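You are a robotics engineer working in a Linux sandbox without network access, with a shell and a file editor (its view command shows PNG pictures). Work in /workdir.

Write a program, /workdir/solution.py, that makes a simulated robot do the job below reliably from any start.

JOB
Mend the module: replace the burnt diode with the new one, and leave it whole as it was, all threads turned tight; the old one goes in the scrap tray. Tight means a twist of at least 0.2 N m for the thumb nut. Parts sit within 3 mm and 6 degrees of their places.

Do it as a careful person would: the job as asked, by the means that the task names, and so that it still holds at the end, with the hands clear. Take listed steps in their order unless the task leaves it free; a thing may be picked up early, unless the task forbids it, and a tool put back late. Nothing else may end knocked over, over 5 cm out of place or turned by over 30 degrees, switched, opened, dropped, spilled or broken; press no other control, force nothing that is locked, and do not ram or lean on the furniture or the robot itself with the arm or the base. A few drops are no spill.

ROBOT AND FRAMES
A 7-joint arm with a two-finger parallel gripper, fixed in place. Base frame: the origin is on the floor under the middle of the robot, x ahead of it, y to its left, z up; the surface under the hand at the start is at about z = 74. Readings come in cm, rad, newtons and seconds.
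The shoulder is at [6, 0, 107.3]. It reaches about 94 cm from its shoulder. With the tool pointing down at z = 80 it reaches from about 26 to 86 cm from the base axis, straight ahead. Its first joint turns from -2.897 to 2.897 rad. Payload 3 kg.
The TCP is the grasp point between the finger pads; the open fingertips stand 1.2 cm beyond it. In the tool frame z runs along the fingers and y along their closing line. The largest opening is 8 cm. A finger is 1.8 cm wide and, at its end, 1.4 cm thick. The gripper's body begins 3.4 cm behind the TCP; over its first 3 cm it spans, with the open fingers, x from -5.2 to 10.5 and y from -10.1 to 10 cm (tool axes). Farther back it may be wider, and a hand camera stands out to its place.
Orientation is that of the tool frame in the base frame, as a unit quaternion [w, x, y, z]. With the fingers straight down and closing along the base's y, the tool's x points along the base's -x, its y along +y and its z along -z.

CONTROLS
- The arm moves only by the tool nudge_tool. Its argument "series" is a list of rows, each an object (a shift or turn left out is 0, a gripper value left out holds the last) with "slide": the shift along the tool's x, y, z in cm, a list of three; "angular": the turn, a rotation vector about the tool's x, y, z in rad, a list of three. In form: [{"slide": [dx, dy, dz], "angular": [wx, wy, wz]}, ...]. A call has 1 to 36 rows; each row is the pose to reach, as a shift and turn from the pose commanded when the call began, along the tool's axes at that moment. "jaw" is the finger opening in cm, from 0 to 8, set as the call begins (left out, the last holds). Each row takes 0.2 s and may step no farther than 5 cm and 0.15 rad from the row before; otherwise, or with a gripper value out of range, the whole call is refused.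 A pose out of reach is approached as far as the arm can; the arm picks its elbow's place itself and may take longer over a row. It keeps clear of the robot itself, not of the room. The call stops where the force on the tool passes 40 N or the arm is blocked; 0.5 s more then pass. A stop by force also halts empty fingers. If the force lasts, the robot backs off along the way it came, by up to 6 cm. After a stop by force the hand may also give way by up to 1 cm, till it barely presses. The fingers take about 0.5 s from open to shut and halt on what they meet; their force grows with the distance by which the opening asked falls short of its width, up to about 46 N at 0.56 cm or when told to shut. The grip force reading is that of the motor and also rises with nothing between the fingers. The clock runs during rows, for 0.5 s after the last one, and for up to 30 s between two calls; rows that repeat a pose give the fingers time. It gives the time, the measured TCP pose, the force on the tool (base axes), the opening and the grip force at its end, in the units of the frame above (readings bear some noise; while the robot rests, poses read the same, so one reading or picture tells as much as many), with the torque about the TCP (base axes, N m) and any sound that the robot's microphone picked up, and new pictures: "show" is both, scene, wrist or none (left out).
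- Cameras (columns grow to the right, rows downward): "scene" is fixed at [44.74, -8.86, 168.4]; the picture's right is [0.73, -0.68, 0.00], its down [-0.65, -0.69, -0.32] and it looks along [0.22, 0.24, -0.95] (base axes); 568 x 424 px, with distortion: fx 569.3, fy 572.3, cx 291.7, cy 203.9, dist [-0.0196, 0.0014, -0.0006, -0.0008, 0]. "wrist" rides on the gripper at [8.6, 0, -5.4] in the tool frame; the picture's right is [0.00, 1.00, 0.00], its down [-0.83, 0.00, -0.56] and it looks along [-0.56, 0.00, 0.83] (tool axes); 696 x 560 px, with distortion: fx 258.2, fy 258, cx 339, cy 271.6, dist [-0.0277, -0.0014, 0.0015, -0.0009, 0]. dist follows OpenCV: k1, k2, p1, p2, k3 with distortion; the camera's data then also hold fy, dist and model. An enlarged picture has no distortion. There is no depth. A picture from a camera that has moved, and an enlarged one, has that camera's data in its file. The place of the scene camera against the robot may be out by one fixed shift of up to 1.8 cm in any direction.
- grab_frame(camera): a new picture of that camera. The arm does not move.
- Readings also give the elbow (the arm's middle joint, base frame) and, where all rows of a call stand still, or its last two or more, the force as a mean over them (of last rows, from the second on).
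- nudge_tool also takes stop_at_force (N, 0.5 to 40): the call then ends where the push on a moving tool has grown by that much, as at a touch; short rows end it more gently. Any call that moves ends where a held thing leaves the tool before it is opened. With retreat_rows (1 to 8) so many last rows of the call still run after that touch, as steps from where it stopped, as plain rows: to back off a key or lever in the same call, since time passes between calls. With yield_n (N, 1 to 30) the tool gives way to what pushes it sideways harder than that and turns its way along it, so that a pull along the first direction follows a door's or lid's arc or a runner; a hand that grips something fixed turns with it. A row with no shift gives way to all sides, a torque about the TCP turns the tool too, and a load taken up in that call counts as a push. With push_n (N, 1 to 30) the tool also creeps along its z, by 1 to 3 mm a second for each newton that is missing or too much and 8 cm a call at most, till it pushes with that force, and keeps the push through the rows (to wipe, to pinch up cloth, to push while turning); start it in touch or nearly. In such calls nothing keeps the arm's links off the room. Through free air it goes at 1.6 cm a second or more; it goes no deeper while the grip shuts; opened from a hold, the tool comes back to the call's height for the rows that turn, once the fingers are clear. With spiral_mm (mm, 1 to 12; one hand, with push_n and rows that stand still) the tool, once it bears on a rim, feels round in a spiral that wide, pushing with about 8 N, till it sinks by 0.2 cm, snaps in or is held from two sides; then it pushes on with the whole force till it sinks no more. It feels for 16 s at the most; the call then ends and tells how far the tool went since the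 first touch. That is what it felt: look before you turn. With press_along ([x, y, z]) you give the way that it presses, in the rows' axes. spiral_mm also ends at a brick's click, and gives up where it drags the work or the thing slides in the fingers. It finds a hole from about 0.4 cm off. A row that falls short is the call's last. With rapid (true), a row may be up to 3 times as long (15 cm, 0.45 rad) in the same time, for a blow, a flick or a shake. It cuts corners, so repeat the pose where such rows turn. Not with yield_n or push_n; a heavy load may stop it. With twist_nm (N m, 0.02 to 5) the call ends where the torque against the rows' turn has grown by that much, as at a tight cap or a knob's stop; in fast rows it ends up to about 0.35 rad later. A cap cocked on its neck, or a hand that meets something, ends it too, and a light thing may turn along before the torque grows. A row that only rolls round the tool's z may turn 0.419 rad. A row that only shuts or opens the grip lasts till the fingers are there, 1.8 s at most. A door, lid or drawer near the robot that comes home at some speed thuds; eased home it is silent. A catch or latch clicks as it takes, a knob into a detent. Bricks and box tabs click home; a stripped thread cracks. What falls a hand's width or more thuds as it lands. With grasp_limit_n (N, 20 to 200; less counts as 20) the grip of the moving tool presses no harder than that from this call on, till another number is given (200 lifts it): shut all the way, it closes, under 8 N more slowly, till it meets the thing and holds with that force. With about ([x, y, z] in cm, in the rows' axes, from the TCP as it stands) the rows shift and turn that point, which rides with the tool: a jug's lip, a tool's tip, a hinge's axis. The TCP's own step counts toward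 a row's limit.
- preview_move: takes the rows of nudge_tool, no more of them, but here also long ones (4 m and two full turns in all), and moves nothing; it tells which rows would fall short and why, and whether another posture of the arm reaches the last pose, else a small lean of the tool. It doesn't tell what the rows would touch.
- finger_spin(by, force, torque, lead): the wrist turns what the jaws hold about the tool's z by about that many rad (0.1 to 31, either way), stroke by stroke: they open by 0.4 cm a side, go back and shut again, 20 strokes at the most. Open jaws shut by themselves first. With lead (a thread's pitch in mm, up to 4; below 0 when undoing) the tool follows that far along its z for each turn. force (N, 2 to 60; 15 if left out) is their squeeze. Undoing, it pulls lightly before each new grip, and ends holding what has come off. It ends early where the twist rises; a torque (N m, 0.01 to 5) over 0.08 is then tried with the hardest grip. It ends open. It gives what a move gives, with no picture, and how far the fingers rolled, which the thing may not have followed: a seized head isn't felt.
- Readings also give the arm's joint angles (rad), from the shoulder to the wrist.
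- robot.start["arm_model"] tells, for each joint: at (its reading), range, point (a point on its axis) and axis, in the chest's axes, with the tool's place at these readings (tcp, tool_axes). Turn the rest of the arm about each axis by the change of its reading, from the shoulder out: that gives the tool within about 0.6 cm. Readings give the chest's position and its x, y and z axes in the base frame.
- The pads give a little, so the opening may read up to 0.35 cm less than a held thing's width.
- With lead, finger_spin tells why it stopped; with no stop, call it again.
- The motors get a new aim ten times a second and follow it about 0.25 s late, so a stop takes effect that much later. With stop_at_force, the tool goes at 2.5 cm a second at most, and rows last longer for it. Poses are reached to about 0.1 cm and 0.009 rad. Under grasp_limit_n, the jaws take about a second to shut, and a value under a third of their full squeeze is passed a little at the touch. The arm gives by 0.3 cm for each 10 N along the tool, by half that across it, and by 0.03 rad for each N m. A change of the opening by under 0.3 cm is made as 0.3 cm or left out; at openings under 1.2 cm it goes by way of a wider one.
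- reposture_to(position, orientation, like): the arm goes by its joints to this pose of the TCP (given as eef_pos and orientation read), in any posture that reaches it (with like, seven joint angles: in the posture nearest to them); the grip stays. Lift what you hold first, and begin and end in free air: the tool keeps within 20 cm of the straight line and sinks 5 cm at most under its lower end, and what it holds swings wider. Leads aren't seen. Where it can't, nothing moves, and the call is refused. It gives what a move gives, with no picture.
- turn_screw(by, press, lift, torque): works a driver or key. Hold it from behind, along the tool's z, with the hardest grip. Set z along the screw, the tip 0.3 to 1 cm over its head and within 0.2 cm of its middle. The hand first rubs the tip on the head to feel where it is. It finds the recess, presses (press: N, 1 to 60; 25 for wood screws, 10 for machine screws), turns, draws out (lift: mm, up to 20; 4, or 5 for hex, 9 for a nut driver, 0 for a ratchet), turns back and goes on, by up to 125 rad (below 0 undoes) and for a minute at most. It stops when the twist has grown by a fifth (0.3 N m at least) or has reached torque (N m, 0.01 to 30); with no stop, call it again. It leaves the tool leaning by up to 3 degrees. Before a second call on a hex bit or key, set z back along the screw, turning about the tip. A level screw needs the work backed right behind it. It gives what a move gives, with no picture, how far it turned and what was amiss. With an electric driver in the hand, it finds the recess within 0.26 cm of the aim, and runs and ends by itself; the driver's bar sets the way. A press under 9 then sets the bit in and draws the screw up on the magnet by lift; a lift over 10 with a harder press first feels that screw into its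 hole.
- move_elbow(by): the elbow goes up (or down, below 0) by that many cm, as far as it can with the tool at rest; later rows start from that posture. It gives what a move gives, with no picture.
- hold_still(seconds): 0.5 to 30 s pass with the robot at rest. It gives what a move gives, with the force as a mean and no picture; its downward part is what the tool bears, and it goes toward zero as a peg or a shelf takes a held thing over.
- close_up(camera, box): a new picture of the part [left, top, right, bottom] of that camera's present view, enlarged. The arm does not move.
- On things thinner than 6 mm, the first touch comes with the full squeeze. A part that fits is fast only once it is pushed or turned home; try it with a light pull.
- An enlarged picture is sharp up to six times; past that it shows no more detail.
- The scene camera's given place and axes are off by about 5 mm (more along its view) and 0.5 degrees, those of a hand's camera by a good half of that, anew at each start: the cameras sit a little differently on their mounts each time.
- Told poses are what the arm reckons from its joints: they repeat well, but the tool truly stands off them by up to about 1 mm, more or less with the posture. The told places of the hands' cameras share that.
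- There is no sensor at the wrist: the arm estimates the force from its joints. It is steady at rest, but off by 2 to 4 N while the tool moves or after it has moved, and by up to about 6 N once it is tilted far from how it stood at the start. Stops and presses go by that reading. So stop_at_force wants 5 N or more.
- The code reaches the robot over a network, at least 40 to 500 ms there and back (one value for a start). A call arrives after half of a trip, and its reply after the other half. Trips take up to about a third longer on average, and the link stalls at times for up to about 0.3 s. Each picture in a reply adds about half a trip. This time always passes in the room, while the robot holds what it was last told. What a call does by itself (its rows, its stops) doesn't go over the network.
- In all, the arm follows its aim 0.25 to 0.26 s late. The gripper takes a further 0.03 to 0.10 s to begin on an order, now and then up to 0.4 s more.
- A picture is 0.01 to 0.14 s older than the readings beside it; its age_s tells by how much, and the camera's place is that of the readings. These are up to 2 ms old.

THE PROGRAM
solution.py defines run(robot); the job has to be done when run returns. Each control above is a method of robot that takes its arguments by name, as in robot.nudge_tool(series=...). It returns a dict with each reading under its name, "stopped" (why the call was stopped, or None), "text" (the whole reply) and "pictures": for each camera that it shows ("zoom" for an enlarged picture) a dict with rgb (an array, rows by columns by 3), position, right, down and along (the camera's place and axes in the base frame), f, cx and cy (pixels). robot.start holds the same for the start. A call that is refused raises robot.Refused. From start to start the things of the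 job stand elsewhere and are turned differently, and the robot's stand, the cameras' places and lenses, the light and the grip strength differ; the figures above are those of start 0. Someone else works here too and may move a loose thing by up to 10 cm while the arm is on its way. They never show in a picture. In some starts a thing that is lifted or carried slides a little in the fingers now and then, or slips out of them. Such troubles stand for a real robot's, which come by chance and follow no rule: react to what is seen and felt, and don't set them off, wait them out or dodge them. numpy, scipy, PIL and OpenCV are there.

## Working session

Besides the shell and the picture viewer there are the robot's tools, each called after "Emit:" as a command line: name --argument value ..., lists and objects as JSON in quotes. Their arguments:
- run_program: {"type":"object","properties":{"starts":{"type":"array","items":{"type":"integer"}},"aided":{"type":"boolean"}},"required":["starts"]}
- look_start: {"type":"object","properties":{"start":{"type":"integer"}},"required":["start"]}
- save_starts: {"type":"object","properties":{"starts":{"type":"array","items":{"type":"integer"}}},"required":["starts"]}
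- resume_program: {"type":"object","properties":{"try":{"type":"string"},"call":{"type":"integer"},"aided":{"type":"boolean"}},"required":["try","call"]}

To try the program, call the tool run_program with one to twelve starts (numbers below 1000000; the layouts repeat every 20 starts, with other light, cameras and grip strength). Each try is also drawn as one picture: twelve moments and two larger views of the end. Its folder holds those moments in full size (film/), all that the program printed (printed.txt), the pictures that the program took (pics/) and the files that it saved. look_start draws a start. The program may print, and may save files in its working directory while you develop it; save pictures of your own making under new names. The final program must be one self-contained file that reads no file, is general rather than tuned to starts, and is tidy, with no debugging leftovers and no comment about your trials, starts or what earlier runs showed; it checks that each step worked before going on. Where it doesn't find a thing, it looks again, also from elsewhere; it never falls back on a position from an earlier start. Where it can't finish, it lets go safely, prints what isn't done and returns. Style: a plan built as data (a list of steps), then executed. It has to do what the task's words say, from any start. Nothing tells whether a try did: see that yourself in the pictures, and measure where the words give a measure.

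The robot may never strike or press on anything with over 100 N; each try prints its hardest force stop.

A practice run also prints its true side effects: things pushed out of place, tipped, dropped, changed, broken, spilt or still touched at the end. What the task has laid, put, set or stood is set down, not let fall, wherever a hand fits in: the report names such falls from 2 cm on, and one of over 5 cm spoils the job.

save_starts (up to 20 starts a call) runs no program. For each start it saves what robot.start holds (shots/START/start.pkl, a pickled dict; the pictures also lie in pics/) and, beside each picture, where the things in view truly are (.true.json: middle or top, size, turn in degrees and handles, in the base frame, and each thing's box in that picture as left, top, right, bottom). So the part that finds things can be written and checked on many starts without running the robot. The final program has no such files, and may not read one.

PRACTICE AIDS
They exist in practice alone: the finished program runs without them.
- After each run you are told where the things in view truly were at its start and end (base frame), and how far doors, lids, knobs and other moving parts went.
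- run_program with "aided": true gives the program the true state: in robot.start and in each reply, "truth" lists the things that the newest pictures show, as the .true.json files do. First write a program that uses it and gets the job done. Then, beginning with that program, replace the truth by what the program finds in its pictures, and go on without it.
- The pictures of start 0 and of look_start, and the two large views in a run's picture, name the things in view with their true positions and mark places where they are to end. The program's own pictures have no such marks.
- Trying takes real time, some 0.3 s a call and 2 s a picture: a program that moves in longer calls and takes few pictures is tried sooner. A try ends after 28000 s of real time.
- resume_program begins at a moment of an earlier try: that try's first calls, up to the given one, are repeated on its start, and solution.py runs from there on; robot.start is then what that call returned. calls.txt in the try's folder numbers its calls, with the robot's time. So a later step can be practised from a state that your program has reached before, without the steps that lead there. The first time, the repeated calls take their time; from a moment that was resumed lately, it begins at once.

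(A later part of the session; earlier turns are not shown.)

```bash
cd /workdir; wc -l src/*.py; cat src/a_geometry.py src/b_shapes.py
```

```text
   126 src/a_geometry.py
   291 src/b_shapes.py
   419 src/c_vision.py
   198 src/d_arm.py
   355 src/e_bench.py
   326 src/f_eyes.py
   376 src/g_job.py
  2091 total
"""Mend a solar module: swap the burnt diode in its box for a new one and close the box again.

Lengths are in cm, angles in rad. A pose is a 4 x 4 matrix. The module's frame has its origin on
the table under the middle of the box, x along the box and y towards the cable glands.
"""
import itertools
from dataclasses import dataclass
from functools import cached_property
from typing import NamedTuple

import cv2
import numpy as np
from scipy import ndimage
from scipy.spatial.transform import Rotation

# ---------------------------------------------------------------------------------------------
# Poses
# ---------------------------------------------------------------------------------------------

UP = np.array([0.0, 0.0, 1.0])
inverse = np.linalg.inv
length = np.linalg.norm


def pose(position=(0, 0, 0), turn=(0, 0, 0)):
    """The pose with this position and this rotation vector."""
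    result = np.eye(4)
    result[:3, :3] = cv2.Rodrigues(np.array(turn, float))[0]
    result[:3, 3] = position
    return result


def poses(numbers):
    """Poses from rows of position and rotation vector."""
    result = np.tile(np.eye(4), (len(numbers), 1, 1))
    result[:, :3, :3] = Rotation.from_rotvec(numbers[:, 3:]).as_matrix()
    result[:, :3, 3] = numbers[:, :3]
    return result


def level_poses(places):
    """Level poses from rows of x, y, z and yaw."""
    return poses(np.insert(places, [3, 3], 0.0, axis=1))


def shift(x=0.0, y=0.0, z=0.0):
    return pose((x, y, z))


def spin(angle):
    return pose(turn=(0, 0, angle))


def turn_about(point, turn):
    return pose(point, turn) @ shift(*np.negative(point))


def nudged(frame, change):
    """The frame shifted and turned along its own axes by six numbers."""
    return frame @ pose(change[:3], change[3:6])


def placed(frame, points):
    return np.asarray(points) @ frame[:3, :3].T + frame[:3, 3]


def carried(frames, points):
    """The same points placed by each of many poses."""
    return points @ frames[:, :3, :3].transpose(0, 2, 1) + frames[:, None, :3, 3]


def turn_of(frame):
    return Rotation.from_matrix(frame[:3, :3]).as_rotvec()


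def yaw_of(frame):
    return np.arctan2(frame[1, 0], frame[0, 0])


def tilt_of(frame):
    return np.arccos(np.clip(frame[2, 2], -1, 1))


def stood_up(frame):
    return shift(*frame[:3, 3]) @ spin(yaw_of(frame))


def gap(first, second):
    """Distance and angle between two poses."""
    between = inverse(first) @ second
    return length(between[:3, 3]), length(turn_of(between))


def wrapped(angle):
    return (angle + np.pi) % (2 * np.pi) - np.pi


def spaced(low, high, step):
    """Middles of the equal cells, each about one step long, that fill a stretch."""
    count = max(1, round((high - low) / step))
    return low + (np.arange(count) + 0.5) * (high - low) / count


def lattice(*axes):
    return np.stack(np.meshgrid(*axes, indexing="ij"), -1).reshape(-1, len(axes))


def block(size_x, size_y, bottom, top, x=0.0, y=0.0):
    """A box as its low and high corner."""
    return np.array([[x - size_x / 2, y - size_y / 2, bottom], [x + size_x / 2, y + size_y / 2, top]])


def grown(box, margin):
    return box + np.array([[-margin], [margin]])


def corners(box):
    return lattice(*box.T)


def surface(box, step):
    """Points on all faces of a box, edges included."""
    points = lattice(*[np.linspace(low, high, int(np.ceil((high - low) / step)) + 1) for low, high in box.T])
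    return points[np.isclose(points[:, None], box).any((1, 2))]


# ---------------------------------------------------------------------------------------------
# Shapes: edges to fit, coloured patches to search for, boxes that hide and obstruct
# ---------------------------------------------------------------------------------------------


def line(start, end, step, normal=UP, other_normal=None):
    """Edge samples: point, direction, and the normals of the two faces that meet there."""
    start, end = np.array(start, float), np.array(end, float)
    span = length(end - start)
    along = (end - start) / span
    other_normal = normal if other_normal is None else other_normal
    return [(start + along * s, along, normal, other_normal) for s in spaced(0, span, step)]


def outline(points, z, step, normal=UP):
    following = [*points[1:], points[0]]
    return [edge for a, b in zip(points, following) for edge in line((*a, z), (*b, z), step, normal)]


def rim(box, step):
    """The outline of a box's top face."""
    (x0, y0, _), (x1, y1, top) = box
    return outline([(x0, y0), (x1, y0), (x1, y1), (x0, y1)], top, step)


def ring(radius, z, count, x=0.0, y=0.0, facing=1.0, walled=False):
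    """A level circle on a face that looks up or down, or at the end of a round wall."""
    edges = []
    for angle in spaced(0, 2 * np.pi, 2 * np.pi / count):
        out = np.array([np.cos(angle), np.sin(angle), 0.0])
        edges.append(((x, y, z) + radius * out, np.cross(UP, out), facing * UP, out if walled else facing * UP))
    return edges


def post(radius, bottom, top, step, x=0.0, y=0.0):
    """Lines up a round wall. Their opposed normals mark them as seen only in outline."""
    edges = []
    for angle in spaced(0, 2 * np.pi, np.pi / 10):
        out = np.array([np.cos(angle), np.sin(angle), 0.0])
        edges += line((x, y, bottom) + radius * out, (x, y, top) + radius * out, step, out, -out)
    return edges


def box_edges(box, step):
    edges, axes = [], np.eye(3)
    for run in range(3):
        a, b = (run + 1) % 3, (run + 2) % 3
        for side_a, side_b in itertools.product((0, 1), repeat=2):
            ends = box.copy()
            ends[:, a], ends[:, b] = box[side_a, a], box[side_b, b]
            edges += line(*ends, step, axes[a] * (2 * side_a - 1), axes[b] * (2 * side_b - 1))
    return edges


def face(box, axis, side, step):
    """Points that cover one face of a box."""
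    return lattice(*[[box[side, k]] if k == axis else spaced(*box[:, k], step) for k in range(3)])


def skin(box, step, colour, without=()):
    """Patches on a box's faces: colour, points, normal and the area of each point."""
    patches = []
    for axis, side in itertools.product(range(3), (0, 1)):
        if (axis, side) not in without:
            points = face(box, axis, side, step)
            area = np.prod(np.delete(box[1] - box[0], axis))
            patches.append((colour, points, np.eye(3)[axis] * (2 * side - 1), area / len(points)))
    return patches


def sheet(box, step, colour, hole=None, weight=1.0):
    """A patch on a box's top face, less the part within a hole."""
    points = face(box, 2, 1, step)
    if hole is not None:
        points = points[((points < hole[0]) | (points > hole[1]))[:, :2].any(1)]
    return [(colour, points, UP, weight * step * step)]


def flat(lists):
    return list(itertools.chain.from_iterable(lists))


class Shape:
    def __init__(self, edges=(), patches=(), boxes=()):
        table = np.array(edges, float).reshape(-1, 4, 3)
        self.points, self.directions, self.normals = table[:, 0], table[:, 1], table[:, 2:]
        self.rounded = length(self.normals.sum(1), axis=1) < 1e-6
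        self.patches = list(patches)
        self.boxes = list(boxes)
        steps = [length(self.points - np.roll(self.points, side, 0), axis=1, keepdims=True) for side in (-1, 1)]
        self.spans = np.clip(np.minimum(*steps), 0.3, 1.6) * self.directions

    def shown(self, sights, some=slice(None)):
        """Which edge samples face a viewer who lies in these directions from them."""
        facing = np.maximum(*(np.einsum("...j,...j", sights, self.normals[some, side]) for side in (0, 1)))
        return np.where(self.rounded[some], facing < 0.16 * length(sights[..., :2], axis=-1), facing > 0.08)


def joined(parts):
    """One shape from (shape, pose) pairs that are square to each other."""
    edges = [np.concatenate([placed(frame, shape.points)[:, None], shape.directions[:, None] @ frame[:3, :3].T,
                             shape.normals @ frame[:3, :3].T], 1) for shape, frame in parts]
    boxes = [np.sort(placed(frame, box), 0) for shape, frame in parts for box in shape.boxes]
    return Shape(np.vstack(edges), boxes=boxes)


# ---------------------------------------------------------------------------------------------
# The things of the job. Each has its origin in the middle of its foot.
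# ---------------------------------------------------------------------------------------------

TABLE = 74.0
FRAME = block(34, 24, 0, 2.0)
BACK_SHEET = block(32, 22, 0, 0.6)
BOX_BASE = block(13.58, 5.58, 0.6, 2.17)
SOCKET_STRIP = block(8.22, 2.0, 0.6, 2.0)
STUDS = (-5.0, 5.0)
STUD_TOP = 6.3
SOCKETS = (-2.7, 0.0, 2.7)
DIODE_SEAT, LID_SEAT, SINK_SEAT, NUT_SEAT = 1.1, 2.2, 3.8, 5.4
NUT_FREE = 6.0
BOX_SPACE = block(15, 7, 0.6, 7.0)
THREAD_PITCH = 0.1
TRAY_FLOOR = 0.4
FINGER_PLAY = 1.3
ROLLED = tuple((turn, 0, 0) for turn in (0, np.pi / 2, -np.pi / 2, np.pi))


class Line(NamedTuple):
    """A way to shut the fingers on a thing: along its x axis, turned about its z and then about its x axis."""
    width: float
    height: float                               # of the point on its z axis that the line runs through
    angle: float = np.pi / 2
    roll: float = 0.0
    leans: float = np.pi                        # how far the hand may lean about the line
    slack: float = 0.6                          # how far the fingers may stay back


@dataclass(eq=False)
class Kind:
    """What things of one kind have in common."""
    shape: Shape
    colour: str                                 # by which it is spotted
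    area: tuple                                 # least and most of that colour in view, cm^2
    bounds: np.ndarray
    solids: list = None                         # boxes that the hand keeps out of, if not the bounds
    coloured: list = None                       # boxes that have its colour, if not the bounds
    details: Shape = Shape()                    # further edges, too faint to go by
    hollow: float = 0.0                         # how far things may reach into it from below
    middle: float = 0.0                         # height of the point that is gripped
    lines: tuple = ()                           # along which the fingers may shut on it
    rests: tuple = ((0, 0, 0),)                 # turns in which it may lie, upright first
    slants: tuple = ()                          # turns from which it settles into one of these when let go
    twins: tuple = (0.0,)                       # turns about its z axis that change nothing
    lookalikes: tuple = (np.eye(4),)            # moves after which it looks much the same
    on_pins: bool = False                       # upright, it tips about its x axis at a touch

    @property
    def body(self):
        """The box round its solid parts."""
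        return np.array([np.min(self.shape.boxes, (0, 1)), np.max(self.shape.boxes, (0, 1))])

    def opening(self, holds):
        """For tool poses in its frame, the openings at which the fingers pass over it."""
        widths = np.minimum(np.abs(holds[..., :3, 1]) @ np.ptp(self.bounds, axis=0), max(self.lines).width)
        return np.round(widths, 1) + FINGER_PLAY

    def resting(self, turn):
        """Its pose when it lies so turned, centred on the origin of a level surface."""
        turned = pose(turn=turn)
        points = placed(turned, corners(self.bounds))
        return shift(*-placed(turned, (0, 0, self.middle))[:2], -points[:, 2].min()) @ turned


def walls(outer, inner):
    """The four boxes between two outlines."""
    (wide, deep, top), (in_x, in_y, _) = outer[1], inner[1]
    return flat((block(wide - in_x, 2 * deep, 0, top, x=side * (wide + in_x) / 2),
                 block(2 * wide, deep - in_y, 0, top, y=side * (deep + in_y) / 2)) for side in (-1, 1))


def module_kind():
    edges = (box_edges(FRAME, 1.5) + rim(block(32, 22, 0, 2.0), 1.5) + box_edges(BOX_BASE, 0.3) + rim(SOCKET_STRIP, 0.4)
             + flat(ring(0.2, STUD_TOP, 20, x) + post(0.29, 5.5, 6.15, 0.07, x) for x in STUDS))
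    patches = (sheet(block(32, 22, 0, 1.0), 2.0, "pale", hole=block(20, 13, 0, 1))
               + sheet(block(12, 4, 0, 2.2), 1.0, "dark", hole=block(4, 5, 0, 1), weight=5)
               + sheet(block(40, 30, 0, 0), 1.5, "table", hole=block(36, 26, 0, 1)))
    glands = block(7, 1.6, 0.6, 2.1, y=3.6)
    solids = [BACK_SHEET, BOX_BASE, glands, *walls(FRAME, BACK_SHEET),
              *(block(wide, wide, 0.6, top, x) for x in STUDS for wide, top in ((1.2, SINK_SEAT), (0.7, STUD_TOP)))]
    details = (flat(rim(block(32, 22, 0, top), 1.5) for top in (0.6, 1.3)) + rim(block(33, 23, 0, 2.0), 1.5)
               + flat(rim(block(13.1, 5.1, 0, top), 0.3) for top in (1.0, 2.17)))
    return Kind(Shape(edges, patches), "dark", (12, 220), FRAME, solids, [BOX_BASE, glands], Shape(details))


def lid_kind():
    body = block(13.58, 5.58, 0, 3.2)
    edges = (box_edges(body, 0.25) + outline([(-2.0, -1.64), (2.0, -1.64), (0, 1.78)], 3.2, 0.15)
             + flat(ring(0.38, 3.2, 16, x) for x in STUDS))
    sign = np.array([(x, y, 3.2) for x, y in ((-1.4, -1.35), (1.4, -1.35), (-0.9, -0.8), (0.9, -0.8), (-0.15, 1.1))])
    patches = (skin(body, 1.0, "dark", without=[(2, 1)]) + sheet(body, 0.8, "dark", hole=block(4.2, 3.8, 0, 1))
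               + [("gold", sign, UP, 3.0), ("dark", sign[:4] * (1, -1, 1), UP, 3.0)])
    return Kind(Shape(edges, patches, [body]), "dark", (35, 160), body,
                hollow=3.0, middle=2.0, lines=(Line(5.6, 2.0, leans=0.35),), lookalikes=(np.eye(4), spin(np.pi)))


def sink_kind():
    plate, comb = block(12, 3, 0, 0.3), block(8, 3, 0.3, 1.2)
    fins = [block(8, 0.2, 0.3, 1.2, y=0.56 * k) for k in np.arange(6) - 2.5]
    edges = (box_edges(plate, 0.15) + flat(ring(0.38, 0.3, 24, x) for x in STUDS)
             + flat(rim(fin, 0.5) for fin in fins)
             + flat(line((x, y, 0.3), (x, y, 1.2), 0.3, (np.sign(x), 0, 0))
                    for fin in fins for x, y in lattice(*fin.T[:2])))
    patches = sheet(plate, 0.6, "metal", hole=comb) + skin(comb, 0.6, "metal")
    lines = [Line(width, 0.6, roll=roll, leans=0.35) for width, roll in ((3.0, 0), (1.2, np.pi / 2), (1.2, -np.pi / 2))]
    return Kind(Shape(edges, patches, [plate, *fins]), "metal", (14, 70), block(12, 3, 0, 1.2), middle=0.6, lines=lines,
                rests=ROLLED, slants=((1.15, 0, 0), (-1.15, 0, 0)), twins=(0.0, np.pi),
                lookalikes=(np.eye(4), turn_about((0, 0, 0.6), (np.pi, 0, 0))))


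def nut_kind():
    """A knurled wheel on a narrow collar."""
    edges = (post(1.32, 0.6, 1.4, 0.2) + ring(1.32, 1.5, 60, walled=True) + ring(0.32, 1.5, 24)
             + ring(1.32, 0.5, 60, facing=-1, walled=True) + post(0.8, 0.05, 0.45, 0.2)
             + ring(0.8, 0, 48, facing=-1, walled=True) + ring(0.32, 0, 24, facing=-1))
    grid = lattice(spaced(-1.3, 1.3, 0.3), spaced(-1.3, 1.3, 0.3), [0.0])
    radii = length(grid, axis=1)
    patches = [("gold", grid[(radii > inner) & (radii < outer)] + z * UP, facing * UP, 0.09)
               for inner, outer, z, facing in ((0.43, 1.27, 1.5, 1), (0.8, 1.27, 0.5, -1), (0.43, 0.8, 0, -1))]
    for point, _, _, out in ring(1.28, 0, 12, walled=True):
        patches.append(("gold", point + np.outer(spaced(0.5, 1.5, 0.33), UP), out, 0.22))
    shape = Shape(edges, patches, [block(1.86, 1.86, 0.5, 1.5), block(1.1, 1.1, 0, 0.5)])
    return Kind(shape, "gold", (1.5, 10), block(2.64, 2.64, 0, 1.5), middle=0.75, lines=(Line(2.62, 0.75, 0.0),),
                rests=ROLLED, slants=((0.45, 0, 0), (-0.45, 0, 0)), twins=tuple(np.arange(12) * np.pi / 6),
                lookalikes=(np.eye(4), *(turn_about(z * UP, (np.pi, 0, 0)) for z in (0.75, 1.0))))


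def plain_nut(frame):
    """Of a nut's many like poses, the one with its x axis level."""
    return shift(*frame[:3, 3]) @ spin(np.arctan2(frame[0, 2], -frame[1, 2])) @ pose(turn=(tilt_of(frame), 0, 0))


def diode_kind(colour):
    """The stripe is at the +x end."""
    body, rest, stripe = block(1.78, 1.18, 0.91, 2.69), block(1.4, 1.2, 0.9, 2.7, -0.2), block(0.4, 1.2, 0.9, 2.7, 0.7)
    border = [edge for edge in box_edges(stripe, 0.12) if abs(edge[0][0] - 0.5) < 1e-6]
    sides = [(point, along, *[other if abs(normal[0]) else normal] * 2) for point, along, normal, other in border]
    edges = box_edges(body, 0.1) + sides + flat(post(0.15, 0.15, 0.85, 0.07, x) for x in (-0.45, 0.45))
    patches = skin(rest, 0.3, colour, without=[(0, 1)]) + skin(stripe, 0.2, "stripe", without=[(0, 0)])
    quarter = np.pi / 2
    lines = [Line(1.2, 2.0), Line(1.8, 2.0, 0.0), *(Line(2.7, 1.35, roll=roll, leans=0.1, slack=0.15)
                                                    for roll in (quarter, -quarter))]
    lookalikes = [turn_about(body.mean(0), (0, k * quarter, 0)) @ spin(turn) for k in range(4) for turn in (0, np.pi)]
    return Kind(Shape(edges, patches, [body]), colour, (0.8, 7), block(1.8, 1.2, 0, 2.7),
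                middle=2.0, lines=lines, lookalikes=lookalikes, on_pins=True,
                slants=((2.8, 0, 0), (-2.8, 0, 0), (0, 1.95, 0), (0, -1.95, 0)),
                rests=(*ROLLED, (0, quarter, 0), (0, -quarter, 0)))


def tray_kind():
    outer, floor = block(11, 9, 0, 2.8), block(10, 8, 0, TRAY_FLOOR)
    patches = skin(outer, 0.7, "gold") + flat(sheet(block(15, 13, 0, z), 0.7, "not gold", outer, 0.3) for z in (0, 2.8))
    return Kind(Shape(patches=patches), "gold", (40, 200), outer, [floor, *walls(outer, floor)])


def holder_kind():
    body = block(6, 5, 0, 1.6)
    return Kind(Shape(patches=skin(body, 0.5, "blue")), "blue", (12, 70), body)


def leaflet_kind():
    """A card that leans back from its foot line, the x axis."""
    slope = np.array([0.0, 0.5, 1.0])
    normal = np.array([0.0, -0.89, 0.45])

    def on_card(xs, heights):
        return np.array([(x, 0, 0) + slope * height for x in xs for height in heights])

    across, up = np.linspace(-20, 20, 21), np.linspace(1, 12, 6)
    patches = [("pale", on_card(across, (0.5, 1.5)), normal, 1.0),
               ("table", lattice(across, (-1.0, -2.0), [0.0]), UP, 1.0),
               ("pale", on_card((-20.4, -19.5, 19.5, 20.4), up), normal, 1.0),
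               ("table", on_card((-22.8, -21.8, 21.8, 22.8), up[:3]), normal, 2.0)]
    steps = [block(45, 21 - y, 0, min(2 * (y + 3), 27), y=(21 + y) / 2) for y in np.arange(-1.5, 12, 1.5)]
    return Kind(Shape(patches=patches), "pale", (0, 0), block(42, 19.3, 0, 26.5, y=9.65), steps)


MODULE, LID, SINK, NUT = module_kind(), lid_kind(), sink_kind(), nut_kind()
DIODE, BURNT_DIODE = diode_kind("dark"), diode_kind("scorched")
TRAY, HOLDER, LEAFLET = tray_kind(), holder_kind(), leaflet_kind()
```

```bash
cd /workdir; cat src/d_arm.py
```

```text
# ---------------------------------------------------------------------------------------------
# The arm. A stance is a tool pose as six numbers: position, heading (where the wrist camera
# faces, seen from above) and lean (a turn about the base's x and y).
# ---------------------------------------------------------------------------------------------

SHOULDER = np.array([6.0, 0.0, 107.3])
UPPER_ARM, FOREARM, WRIST_ASIDE, WRIST_BEHIND = 32.6, 39.3, 8.8, 20.7
LEAST_BEND, ROLL_MIDDLE, ROLL_PLAY = -0.2, -0.785, 2.55
EASY_STRETCH = 64.0                             # up to which the elbow can swing to give any roll
DOWNWARD = np.diag([-1.0, 1.0, -1.0, 1.0])
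TOUCH = 6.0


class Trouble(Exception):
    """Something did not go as it should."""


def tool_at(stance):
    return pose(stance[:3], (*stance[4:], 0)) @ spin(stance[3]) @ DOWNWARD


def stance_of(tool):
    lean = np.cross(-UP, tool[:3, 2]) / np.sinc(lean_of(tool) / np.pi)
    return np.array([*tool[:3, 3], yaw_of(pose(turn=-lean) @ tool @ DOWNWARD), *lean[:2]])


def lean_of(tools):
    return np.arccos(np.clip(-tools[..., 2, 2], -1, 1))


def upward(tools):
    """The steepest way up that keeps the fingers in their planes."""
    way = UP - tools[..., :3, 1] * tools[..., 2:3, 1]
    return way / length(way, axis=-1, keepdims=True)


def bearing(point):
    return np.arctan2(point[1] - SHOULDER[1], point[0] - SHOULDER[0])


def posture(tools):
    """For tool poses: the distance from shoulder to wrist, the wrist's bend, its roll from mid-range."""
    out = tools[..., :3, 3] - WRIST_BEHIND * tools[..., :3, 2] - SHOULDER
    x, y, z = np.einsum("...ij,...i->j...", tools[..., :3, :3], out)
    aside = np.hypot(x, y) - WRIST_ASIDE
    stretch = np.hypot(aside, z)
    at_wrist = np.arccos(np.clip((stretch ** 2 + FOREARM ** 2 - UPPER_ARM ** 2) / (2 * stretch * FOREARM), -1, 1))
    return stretch, np.arctan2(aside, z) - at_wrist, wrapped(np.arctan2(y, -x) - ROLL_MIDDLE)


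def reachable(tools, spare=0.15):
    stretch, bend, roll = posture(tools)
    longest = np.where(np.abs(roll) < ROLL_PLAY, UPPER_ARM + FOREARM - spare, EASY_STRETCH)
    return (stretch > 30) & (stretch < longest) & (bend > LEAST_BEND)


def upright_tool(position, roll):
    """The tool pointing straight down, with the last joint so far from mid-range."""
    return tool_at([*position, bearing(position) - ROLL_MIDDLE - roll, 0, 0])


def finger_boxes(opening):
    parts = ((1.8, 0.0, 1.4, -1.2, 1.2), (2.0, 0.3, 2.4, -2.4, -1.2), (2.2, 0.0, 3.6, -3.7, -2.4))
    return [block(wide, outer - inner, back, front, y=side * (opening + inner + outer) / 2)
            for wide, inner, outer, back, front in parts for side in (-1, 1)]


PALM = block(6.6, 20.2, -12, -3.5)
HAND_BOXES = [PALM, block(10.4, 14, -12, -4.5), block(7.7, 9, -12, -3.5, x=3.85), block(4, 9, -12, -4.4, x=7),
              block(4, 9, -12, -5.6, x=8.6)]
HAND_POINTS = np.vstack([surface(box, 3.0) for box in (*HAND_BOXES, block(13, 13, -32, -12))]
                        + [surface(box * (1, 1, 0) + (0, 0, box[1, 2]), 1.2) for box in HAND_BOXES])


def hand_points(opening):
    return np.vstack([HAND_POINTS, *(surface(box, 0.8) for box in finger_boxes(opening))])


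def eased(stances, step):
    """Tool poses, one for each row, that run along a line of stances and start and end gently."""
    changes = np.diff(stances, axis=0)
    rows = np.maximum(length(changes[:, :3], axis=1) / step,
                      (np.abs(changes[:, 3]) + length(changes[:, 4:], axis=1)) / 0.14)
    marks = np.concatenate([[0], np.cumsum(rows + 1e-6)])
    count = int(np.ceil(min(marks[-1] + 2, 3 * marks[-1])))
    paces = np.minimum(np.minimum(np.arange(1, count + 1), np.arange(count, 0, -1)), 3)
    times = np.cumsum(paces) / paces.sum() * marks[-1]
    return [tool_at(stance) for stance in np.transpose([np.interp(times, marks, numbers) for numbers in stances.T])]


class Arm:
    """Moves the tool to absolute poses. Keeps the measured pose (frame) and the commanded one (aim)."""

    def __init__(self, robot):
        self.robot = robot
        self.carrying = self.halted = False
        self._read(robot.start)
        self.aim = self.frame

    def _read(self, reply):
        w, x, y, z = reply["orientation"]
        self.frame = pose(reply["eef_pos"], Rotation.from_quat((x, y, z, w)).as_rotvec())
        self.opening = reply["grip_width"]
        self.roll = reply["joint angles"][6] - ROLL_MIDDLE

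    def _order(self, control, aim=None, **arguments):
        """One call, after which the commanded pose is this aim, or else wherever the tool has got to."""
        reply = control(**arguments)
        self._read(reply)
        self.halted = aim is None or bool(reply["stopped"]) or np.greater(gap(aim, self.frame), (0.8, 0.08)).any()
        self.aim = self.frame if self.halted else aim
        if self.carrying and (self.opening < 0.5 or "left the tool" in (reply["stopped"] or "")):
            self.carrying = False
            raise Trouble("it slipped out of the fingers")
        return reply

    def _send(self, steps, **options):
        """One call with rows given as (shift, turn) from the commanded pose."""
        series = [{"slide": list(map(float, slide)), "angular": list(map(float, turn))} for slide, turn in steps]
        return self._order(self.robot.nudge_tool, self.aim @ pose(*steps[-1]), series=series, **options)

    def follow(self, tools, **options):
        """Run through tool poses. Tells whether the last one was reached without a stop."""
        while tools:
            steps = [(step[:3, 3], turn_of(step)) for step in inverse(self.aim) @ tools[:36]]
            steps = list(itertools.takewhile(lambda step: length(step[1]) < 2.9, steps))
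            self._send(steps, **options)
            if self.halted:
                return False
            tools = tools[len(steps):]
        return True

    def trim(self):
        """In free air: let the commanded pose, which is only reckoned, drift towards the measured one."""
        miss = inverse(self.aim) @ self.frame
        slide = miss[:3, 3] - 0.7 * np.clip(miss[:3, 3], -0.12, 0.12)
        self.aim = self.aim @ pose(slide, 0.3 * turn_of(miss))

    def line_to(self, target):
        """The stances here and at a target, with the turn between them inside the last joint's range."""
        start, end = stance_of(self.aim), stance_of(target)
        turn = wrapped(bearing(end) - bearing(start)) - (posture(target)[2] - self.roll)
        if max(gap(self.aim, target) * np.array([0.02, 1])) < 0.2:
            turn = 0.0
        end[3] = start[3] + turn + wrapped(end[3] - start[3] - turn)
        return np.array([start, end])

    def move(self, target, step=1.5):
        if max(gap(self.aim, target)) > 0.002 and not self.follow(eased(self.line_to(target), step) + [target]):
            raise Trouble("the arm was held up")

    def rise(self, height, step=1.5):
        self.move(shift(z=height) @ self.aim, step)

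    def feel(self, way, careful=0.6):
        """Shift by a vector, slowly on its last part, until something is touched. Tells whether it was."""
        start, span = self.aim, length(way)
        quick = max(span - careful, 0.0)
        marks = [*np.linspace(0, quick, int(np.ceil(quick / 0.45)) + 1)[1:],
                 *np.linspace(quick, span, int(np.ceil((span - quick) / 0.15)) + 1)[1:]]
        if self.follow([shift(*way * mark / span) @ start for mark in marks], stop_at_force=TOUCH):
            return False
        self.aim = shift(*way * ((self.frame - start)[:3, 3] @ way) / span ** 2) @ start
        return True

    def feel_down(self, target, beyond=0.0, up=UP):
        """Sink to a pose, and so far beyond it, until something is touched. Gives the height left over it."""
        self.move(shift(*up * (up @ (self.aim - target)[:3, 3])) @ target)
        for _ in range(3):
            before = up @ (self.aim - target)[:3, 3]
            touched = self.feel(-up * (before + beyond), 0.6 + beyond)
            height = up @ (self.frame - target)[:3, 3]
            if not touched or height < 0.15 or height > before - 0.1:
                break
        return height

    def press_down(self, force):
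        """Push straight down, feeling round for a way in if there is none."""
        along = (-self.frame[2, :3]).tolist()
        self._order(self.robot.nudge_tool, series=[{}] * 10, push_n=force, spiral_mm=3, press_along=along)

    def set_jaw(self, opening):
        self.carrying = False
        self._send([(np.zeros(3), np.zeros(3))] * 2, jaw=opening)
        if opening > 0:
            self.trim()

    def stroke(self, angle, point, opening):
        """Set the fingers, then roll about the tool's z while shifting to a point."""
        count, way = int(np.ceil(abs(angle) / 0.4)), placed(inverse(self.aim), point)
        self._send([(way * share, (0, 0, angle * share)) for share in np.arange(count + 1) / count], jaw=opening)
        if self.halted:
            raise Trouble("the fingers were held up as they turned")

    def spin_fingers(self, **arguments):
        return self._order(self.robot.finger_spin, **arguments)["text"]
```

```bash
cd /workdir; cat src/e_bench.py
```

```text
# ---------------------------------------------------------------------------------------------
# What is where, and where the hand has room
# ---------------------------------------------------------------------------------------------

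GRIP_DEPTH = 0.8
HOVER = 4.0
MOST_LEAN = 1.0
PIVOT_COST, REGRIP_COST = 1.5, 3.0
WORK_SPACE = block(100, 64, 0, 0, y=6)


@dataclass(eq=False)
class Thing:
    name: str
    kind: Kind
    base: object = None                         # what it moves with: the module, the arm or nothing
    local: np.ndarray = None                    # its pose on that base, as last known
    known: bool = False
    seat: np.ndarray = None                     # the pose on the module at which it belongs

    @property
    def frame(self):
        return self.local if self.base is None else self.base.frame @ self.local

    @property
    def middle(self):
        return placed(self.frame, (0, 0, self.kind.middle))

    def put(self, frame, base=None):
        self.base, self.known = base, True
        self.local = frame if base is None else inverse(base.frame) @ frame

    def mount(self, module, seat):
        self.base, self.local, self.seat, self.known = module, seat, seat, True


@dataclass
class Places:
    """Poses, in the frame of a base, at which a thing may be let go, and what speaks against each."""
    base: Thing
    local: np.ndarray
    costs: np.ndarray = 0.0
    most_lean: float = MOST_LEAN
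    best_roll: float = 0.0

    @property
    def frames(self):
        return self.base.frame @ self.local


@dataclass
class Grip:
    tool: np.ndarray                            # where the fingers shut
    hold: np.ndarray                            # the tool's pose in the thing's frame once they have
    width: float
    opening: float
    cost: float = 0.0

    @property
    def approach(self):
        return shift(*HOVER * upward(self.tool)) @ self.tool


class Relief:
    """The height of the table and of what stands on it, each thing grown sideways by a margin."""
    CELL, CELLS = 0.25, 960

    def __init__(self, things, margin=0.0):
        self.heights = np.full((self.CELLS, self.CELLS), TABLE, np.float32)
        solids = [(placed(thing.frame, corners(box))[:, 2].max(), placed(thing.frame, corners(grown(box, margin))))
                  for thing in things for box in thing.kind.solids or [thing.kind.bounds]]
        for top, points in sorted(solids, key=lambda solid: solid[0]):
            cv2.fillConvexPoly(self.heights, cv2.convexHull(self._cells(points)), top)

    def _cells(self, points):
        return np.clip(points[..., :2] / self.CELL + (self.CELLS + 1) / 2, 0, self.CELLS - 1).astype(np.int32)

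    def at(self, points):
        cells = self._cells(points)
        return self.heights[cells[..., 1], cells[..., 0]]

    def room(self, frames, points):
        """For each pose, how far the points that ride on it could sink before one touches."""
        rooms = [np.zeros(0)]
        for some in np.split(frames, range(200, len(frames), 200)):
            world = carried(some, points)
            rooms.append((world[..., 2] - self.at(world)).min(1))
        return np.concatenate(rooms)

    def lay(self, kind, rest, places):
        """About how a thing would lie on one of its sides at each of many places (x, y, z, yaw)."""
        lying = kind.resting(rest)
        low, high = np.sort(placed(lying, kind.bounds), 0)
        foot = lattice(*[np.linspace(low[k], high[k], int((high[k] - low[k]) / 0.9) + 2) for k in (0, 1)], [0.0])
        heights = self.at(carried(level_poses(places), foot))
        heights -= np.float32(kind.hollow * (np.abs(foot[:, :2]) < high[:2] - 0.1).all(1))
        slopes = lattice(*[(0, 0.1, -0.1, 0.25, -0.25, 0.45, -0.45, 0.7, -0.7)] * 2)
        levels = np.array([(heights - np.float32(foot[:, :2] @ slope)).max(1) for slope in slopes])
        lowest = (levels + 0.2 * length(slopes, axis=1, keepdims=True)).argmin(0)
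        tilts = poses(np.pad(np.arctan(slopes[lowest, ::-1] * (1, -1)), ((0, 0), (3, 1))))
        return level_poses(np.column_stack([places[:, :2], levels[lowest, range(len(places))], places[:, 3]])) @ tilts @ lying

    def oddness(self, kind, frames):
        """How unlikely it is that a thing lies in each of many poses: tilted, or sunk into the ground."""
        points = carried(frames, corners(kind.bounds))
        ground = self.at(points)
        tilt = np.arccos(np.clip(np.abs(frames[:, 2, :3]).max(1), 0, 1))
        sunk = (np.minimum(ground, TABLE + BACK_SHEET[1, 2]) - points[..., 2]).max(1)
        return 0.08 * tilt * (1 + (np.ptp(ground, axis=1) < 0.1)) + 0.2 * np.maximum(sunk - 0.1, 0)


def holds_of(kind, leans, lines=None):
    """Tool poses, in a thing's frame, at which the fingers shut on it."""
    return np.array([pose(line.height * UP, (line.roll, 0, 0)) @ tool_at([0, 0, 0, line.angle + side, 0, 0])
                     @ pose(turn=(0, lean, 0)) @ shift(z=-GRIP_DEPTH)
                     for line in lines or kind.lines for side in (-np.pi / 2, np.pi / 2)
                     for lean in leans if abs(lean) <= line.leans])


def may_pivot(kind, holds):
    """Whether a thing so held can stand on its pins between the fingers while they turn upright."""
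    return kind.on_pins & (np.abs(holds[..., 1, 1]) > 0.9) & (lean_of(holds) > 0.12) & (lean_of(holds) < MOST_LEAN)


class Bench:
    def __init__(self, arm):
        kinds = {"module": MODULE, "lid": LID, "heat sink": SINK, "first nut": NUT, "second nut": NUT,
                 "new diode": DIODE, "burnt diode": BURNT_DIODE, "sound diode": DIODE, "other sound diode": DIODE,
                 "scrap tray": TRAY, "holder": HOLDER, "leaflet": LEAFLET}
        self.arm = arm
        self.things = {name: Thing(name, kind) for name, kind in kinds.items()}
        self.module = self["module"]
        self.overviews = []

    def __getitem__(self, name):
        return self.things[name]

    @property
    def held(self):
        return next((thing for thing in self.things.values() if thing.base is self.arm), None)

    def standing(self, *but):
        """The things whose places are known, except these and what is in the hand."""
        return [thing for thing in self.things.values()
                if thing.known and thing.base is not self.arm and thing not in but]

    def mounted(self):
        return [thing for thing in self.standing() if thing.base is self.module]

    def note(self, thing, frame):
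        """Record where a loose thing was found. On the axis of its seat it counts as a part of the module."""
        last = frame if thing.local is None else thing.frame
        twins = thing.kind.twins if frame[2, 2] > 0.99 else [0.0]
        thing.put(min((frame @ spin(turn) for turn in twins), key=lambda twin: gap(twin, last)[1]))
        if thing.seat is not None:
            off = inverse(self.module.frame @ thing.seat) @ thing.frame
            turned = tilt_of(off) if thing.kind is NUT else length(turn_of(off))
            if length(off[:2, 3]) < 0.25 and off[2, 3] < 0.9 and turned < 0.12:
                thing.put(self.module.frame @ thing.seat @ shift(z=max(off[2, 3], 0)), self.module)

    def assembly(self, *but):
        """The shape of the module with the parts that are on it."""
        parts = [(part.kind.shape, part.local) for part in self.mounted() if part not in but]
        return joined([(MODULE.shape, np.eye(4)), *parts])

    def covers(self, points):
        """Which points lie over the part of the table on which the work goes on."""
        local = placed(inverse(self.module.frame), points)
        return ((local > WORK_SPACE[0]) & (local < WORK_SPACE[1]))[..., :2].all(-1)

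    def room(self, tools, opening, margin):
        """How far the hand, with what it holds, could sink from each pose."""
        points = hand_points(opening)
        if self.held:
            points = np.vstack([points, placed(self.held.local, surface(self.held.kind.bounds, 1.0))])
        return Relief(self.standing(), margin).room(np.array(tools), points)

    def travel(self, target, opening=8.0):
        """Go to a pose, over whatever stands on the way. An empty hand is opened so far meanwhile."""
        jaw = {} if self.held else {"jaw": opening}
        start, end = self.arm.line_to(target)
        stances = np.linspace(start, end, 60)
        room = self.room([tool_at(stance) for stance in stances], max([self.arm.opening, *jaw.values()]), margin=1.3)
        needed = stances[:, 2] + np.maximum(1.0 - room, 0)
        way = np.linspace(0, length((end - start)[:2]) + 10 * length((end - start)[3:]), len(stances))
        stances[:, 2] = (needed - 0.6 * np.abs(way[:, None] - way)).max(1)
        legs = [np.array([start, stances[0]]), stances, np.array([stances[-1], end])]
        rows = flat(eased(leg, 2.0 if self.held else 3.0) for leg in legs if length(leg[-1] - leg[0]) > 0.01)
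        if not self.arm.follow(rows + [target], **jaw):
            raise Trouble("the arm was held up on its way")
        self.arm.trim()

    def lookout(self, point, height, heading):
        """A pose from which the wrist camera has a point in view, facing as near a heading as it can."""
        choices = lattice(spaced(-np.pi, np.pi, 0.2), np.arange(0, 1.3 * height, 2), (0, 4, 8))
        tools = np.array([tool_at([*point + (height + higher) * UP, heading + turn, 0, 0]) @ shift(x=back)
                          for turn, back, higher in choices])
        costs = np.abs(choices) @ (1.0, 0.08, 0.1)
        fine = reachable(tools, spare=1.0) & (np.abs(posture(tools)[2]) < 2.2) & self.covers(tools[:, :3, 3])
        fine[fine] = self.room(tools[fine].reshape(-1, 4, 4), 8, margin=1.5) > 1.5
        return tools[np.argmin(np.where(fine, costs, np.inf))] if fine.any() else None

    # ----- choosing grips and places

    def effort(self, thing, tools, openings, most_lean=MOST_LEAN, best_roll=0.0):
        """How awkward each of some tool poses at a thing is; infinite where the hand can't be."""
        lean, (stretch, bend, roll) = lean_of(tools), posture(tools)
        effort = (3 * lean + 0.1 * (roll - best_roll) ** 2 + 4 * np.maximum(np.abs(roll) - ROLL_PLAY, 0)
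                  + 1.5 * np.maximum(stretch - 70, 0) + 5 * np.maximum(0.1 - bend, 0))
        fine = (lean < most_lean) & (np.abs(tools[..., 2, 1]) < 0.45)
        fine[fine] = reachable(tools[fine]) & reachable(shift(z=HOVER) @ tools[fine])
        near, wide = (Relief(self.standing(thing), margin) for margin in (0.25, 1.0))
        for opening in np.unique(openings):
            some, points = fine & (openings == opening), hand_points(opening)
            fine[some] = near.room(tools[some], points) > 0.08
            effort[some & fine] += 0.5 * (wide.room(tools[some & fine], points) < 0)
        return np.where(fine, effort, np.inf)

    def _costs(self, thing, places, holds):
        """What it costs to let a thing go at each of some places from each of some holds."""
        tools = places.frames[:, None] @ holds
        effort = self.effort(thing, tools, thing.kind.opening(holds), places.most_lean, places.best_roll)
        return effort + np.reshape(places.costs, (-1, 1))

    def _onward(self, thing, places, holds):
        """What it costs to bring a thing from each of some holds to the best place without leaving it."""
        costs = self._costs(thing, places, holds).min(0)
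        for upright in holds_of(thing.kind, [0.0], thing.kind.lines[:1]):
            pivots = np.isinf(costs) & may_pivot(thing.kind, holds) & (holds[:, 1, 1] * upright[1, 1] > 0)
            if pivots.any():
                footings = self.footings(thing, upright)
                costs[pivots] = PIVOT_COST + self._costs(thing, footings, holds[pivots]).min(0, initial=np.inf)
        return costs

    def choose(self, thing, places):
        """The best of some places for the thing as it is held, or None."""
        costs = self._costs(thing, places, inverse(thing.local)[None])[:, 0]
        return places.frames[costs.argmin()] if np.isfinite(costs).any() else None

    def _grips(self, thing, frame, line):
        """The grips along one closing line that bring a thing to this pose as the fingers shut."""
        twist = 0.0 if thing.kind is NUT else gap(frame, thing.frame)[1]
        tools = frame @ holds_of(thing.kind, np.radians(np.arange(-180, 180, 5)), [line])
        tools = tools[(lean_of(tools) < MOST_LEAN) & (twist < 0.45)]
        opening = min(line.width + FINGER_PLAY + 4.4 * twist, 8)
        lifts = np.clip(0.3 - Relief(self.standing(thing), 0.25).room(tools, hand_points(opening)), 0, line.slack)
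        tools[:, :3, 3] += lifts[:, None] * upward(tools)
        costs = self.effort(thing, tools, opening) + 3 * lifts + 0.3 / line.slack + 6 * np.maximum(twist, np.abs(tools[:, 2, 1]))
        return [Grip(tool, inverse(frame) @ tool, line.width, opening, cost)
                for tool, cost in zip(tools, costs) if np.isfinite(cost)]

    def _rough_grips(self, thing, line, count=20000):
        """Grips off a thing's middle and askew, with little play: for one that is hard to get at."""
        kind, random = thing.kind, np.random.default_rng(0)
        holds = holds_of(kind, np.radians(np.arange(-180, 180, 5)), [line])
        holds = holds[np.argsort(lean_of(thing.frame @ holds))[(random.geometric(0.1, count) - 1) % len(holds)]]
        aside = 0.6 + 0.35 * kind.bounds[1, 0]
        offsets = poses(random.uniform((-aside, 0, -2 * line.slack, 0, 0, 0), (aside, 0, 0, 0, 0, 0), (count, 6)))
        twists = random.uniform(-1, 1, (count, 6)) * (0, 0, 0, 0.4, 0, 0.45)
        tools = thing.frame @ holds @ shift(z=GRIP_DEPTH) @ poses(twists) @ shift(z=-GRIP_DEPTH) @ offsets
        spans = 2 * np.abs(carried(inverse(tools) @ thing.frame, kind.shape.points[::3])[..., 1]).max(1)
        openings = np.minimum(0.3 * np.ceil((spans + random.uniform(0.3, FINGER_PLAY, count)) / 0.3), 8)
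        costs = (self.effort(thing, tools, openings) + 4 * length(twists, axis=1) + 1 / np.maximum(openings - spans, 0.01)
                 + np.abs(offsets[:, 0, 3]) / aside - offsets[:, 2, 3])
        inside, grips = lattice(*[spaced(*ends, 0.3) for ends in kind.body.T]), []
        for k in np.argsort(costs)[:300]:
            between = placed(inverse(holds[k] @ offsets[k]), inside)
            area = 0.3 ** 3 / line.width * ((np.abs(between[:, 0]) < 0.9) & (between[:, 2] < 1.2)).sum()
            if costs[k] < 20 and area > 0.5:
                grips.append(Grip(tools[k], holds[k] @ offsets[k], line.width, openings[k], costs[k] + 2 / area))
        return grips

    def plan_grip(self, thing, places=None):
        """The best grip on a thing where it lies, with an eye to where it is to go."""
        lines, turns = thing.kind.lines, NUT.twins[:6] if thing.kind is NUT else [0.0]
        grips = flat(self._grips(thing, thing.frame @ spin(turn), line) for turn in turns for line in lines)
        if thing.kind.on_pins and thing.base is None and tilt_of(thing.frame) < 0.8:
            grips += flat(self._grips(thing, stood_up(thing.frame) @ pose(turn=(tilt, 0, 0)), lines[0])
                          for tilt in np.linspace(-0.4, 0.4, 9))
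        grips = grips or flat(self._rough_grips(thing, line) for line in lines)
        if not grips:
            raise Trouble(f"the fingers can't get at the {thing.name}")
        costs, holds = np.array([grip.cost for grip in grips]), np.array([grip.hold for grip in grips])
        if places is not None:
            onward = self._onward(thing, places, holds)
            if np.isinf(onward).all():
                onward = self._costs(thing, self.stopovers(thing, places), holds).min(0)
            costs += np.minimum(onward, 100)
        return grips[costs.argmin()]

    def free_spots(self, thing, turn, count):
        """Level poses on the module's frame, so turned, where the table or the back sheet is bare."""
        near = placed(inverse(self.module.frame), thing.middle) / 3 + (0, -2, 0)
        spots = lattice(*[np.arange(*WORK_SPACE[:, k], 1.5) for k in (0, 1)], [0.0])
        spots = spots[np.argsort(length((spots - near)[:, :2], axis=1))]
        footprint = placed(spin(turn), face(grown(thing.kind.bounds, 2.4), 2, 0, 1.0) * (1, 1, 0))
        around = placed(self.module.frame, spots[:, None] + footprint)
        levels = Relief(self.standing(thing), 0.4).at(around) - TABLE
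        bare = np.max([view.colour_at("table", view.project(around)) for view in self.overviews], 0) > 0
        free = (np.abs(levels - BACK_SHEET[1, 2]) < 0.01).all(1) | ((levels == 0) & bare).all(1)
        for other in self.standing(thing):
            if other.base is None and other.kind is DIODE:
                free &= length((around - other.middle)[..., :2], axis=2).min(1) > 9
        free &= length((around.mean(1) - SHOULDER)[:, :2], axis=1) < 76
        places = np.column_stack([spots[:, :2], levels[:, 0], np.full(len(spots), turn)])[free]
        return level_poses(places[:3 * count:3]), 0.05 * length((places[:, :3] - near)[:3 * count:3], axis=1)

    def parking(self, thing):
        """Places nearby at which a part can wait, upright if that can be done."""
        kind, options = thing.kind, []
        small = length(kind.bounds[1, :2]) < 3
        lies = [(kind.resting(kind.rests[0]), 20.0 * kind.on_pins)]
        lies += [(shift(z=0.3) @ kind.resting(rest), 6.0 * (not kind.on_pins)) for rest in kind.rests[1:]]
        lies += [(shift(z=0.2) @ kind.resting(slant), 0.7) for slant in kind.slants]
        for way in (0.0,) if small else (0.0, np.pi / 2):
            for spot, far in zip(*self.free_spots(thing, way, 7)):
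                options += [(spot @ spin(turn) @ lie, far + cost)
                            for turn in np.arange(0, 6.2, np.pi / 6 if small else np.pi) for lie, cost in lies]
        if not options:
            raise Trouble(f"there is no free place for the {thing.name}")
        return Places(self.module, *map(np.array, zip(*options)))

    def settled(self, thing, frames):
        """The poses in which a thing comes to rest from these: on the face that lies under its middle."""
        kind, frames = thing.kind, np.array(frames)
        normals = np.concatenate([-frames[:, :3, :3], frames[:, :3, :3]], 2).transpose(0, 2, 1)
        faces = (normals[..., 2] / np.abs(kind.bounds - kind.middle * UP).ravel()).argmin(1)
        normals = normals[range(len(frames)), faces]
        turns = np.cross(normals, -UP) / np.sinc(np.arccos(np.clip(-normals[:, 2:], -1, 1)) / np.pi)
        middles = carried(frames, kind.middle * UP[None])[:, 0]
        frames = poses(np.hstack([middles, turns])) @ poses(np.hstack([-middles, 0 * turns])) @ frames
        frames[:, 2, 3] += Relief(self.standing(thing)).at(middles) - carried(frames, corners(kind.bounds))[..., 2].min(1)
        return frames

    def stopovers(self, thing, places):
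        """Places at which a part can be left to be gripped anew, costed with the whole way on to other places."""
        parking = self.parking(thing)
        holds = holds_of(thing.kind, np.radians(np.arange(-180, 180, 10)))
        leaving = self._costs(thing, parking, holds)
        taking = self.effort(thing, shift(z=0.5) @ self.settled(thing, parking.frames)[:, None] @ holds,
                             thing.kind.opening(holds))
        onward = self._onward(thing, places, holds)
        for _ in range(3):
            after = np.minimum((taking + onward).min(1), 50) + REGRIP_COST
            onward = np.minimum(onward, (leaving + after[:, None]).min(0))
        return Places(self.module, parking.local, parking.costs + after)

    def footings(self, diode, hold):
        """Places at which a diode can stand while the fingers turn to another hold."""
        spots, _ = self.free_spots(diode, 0.0, 12)
        places = Places(self.module, np.array([spot @ spin(turn) for spot in spots for turn in NUT.twins]))
        places.costs = self._costs(diode, places, hold[None])[:, 0]
        return places
```

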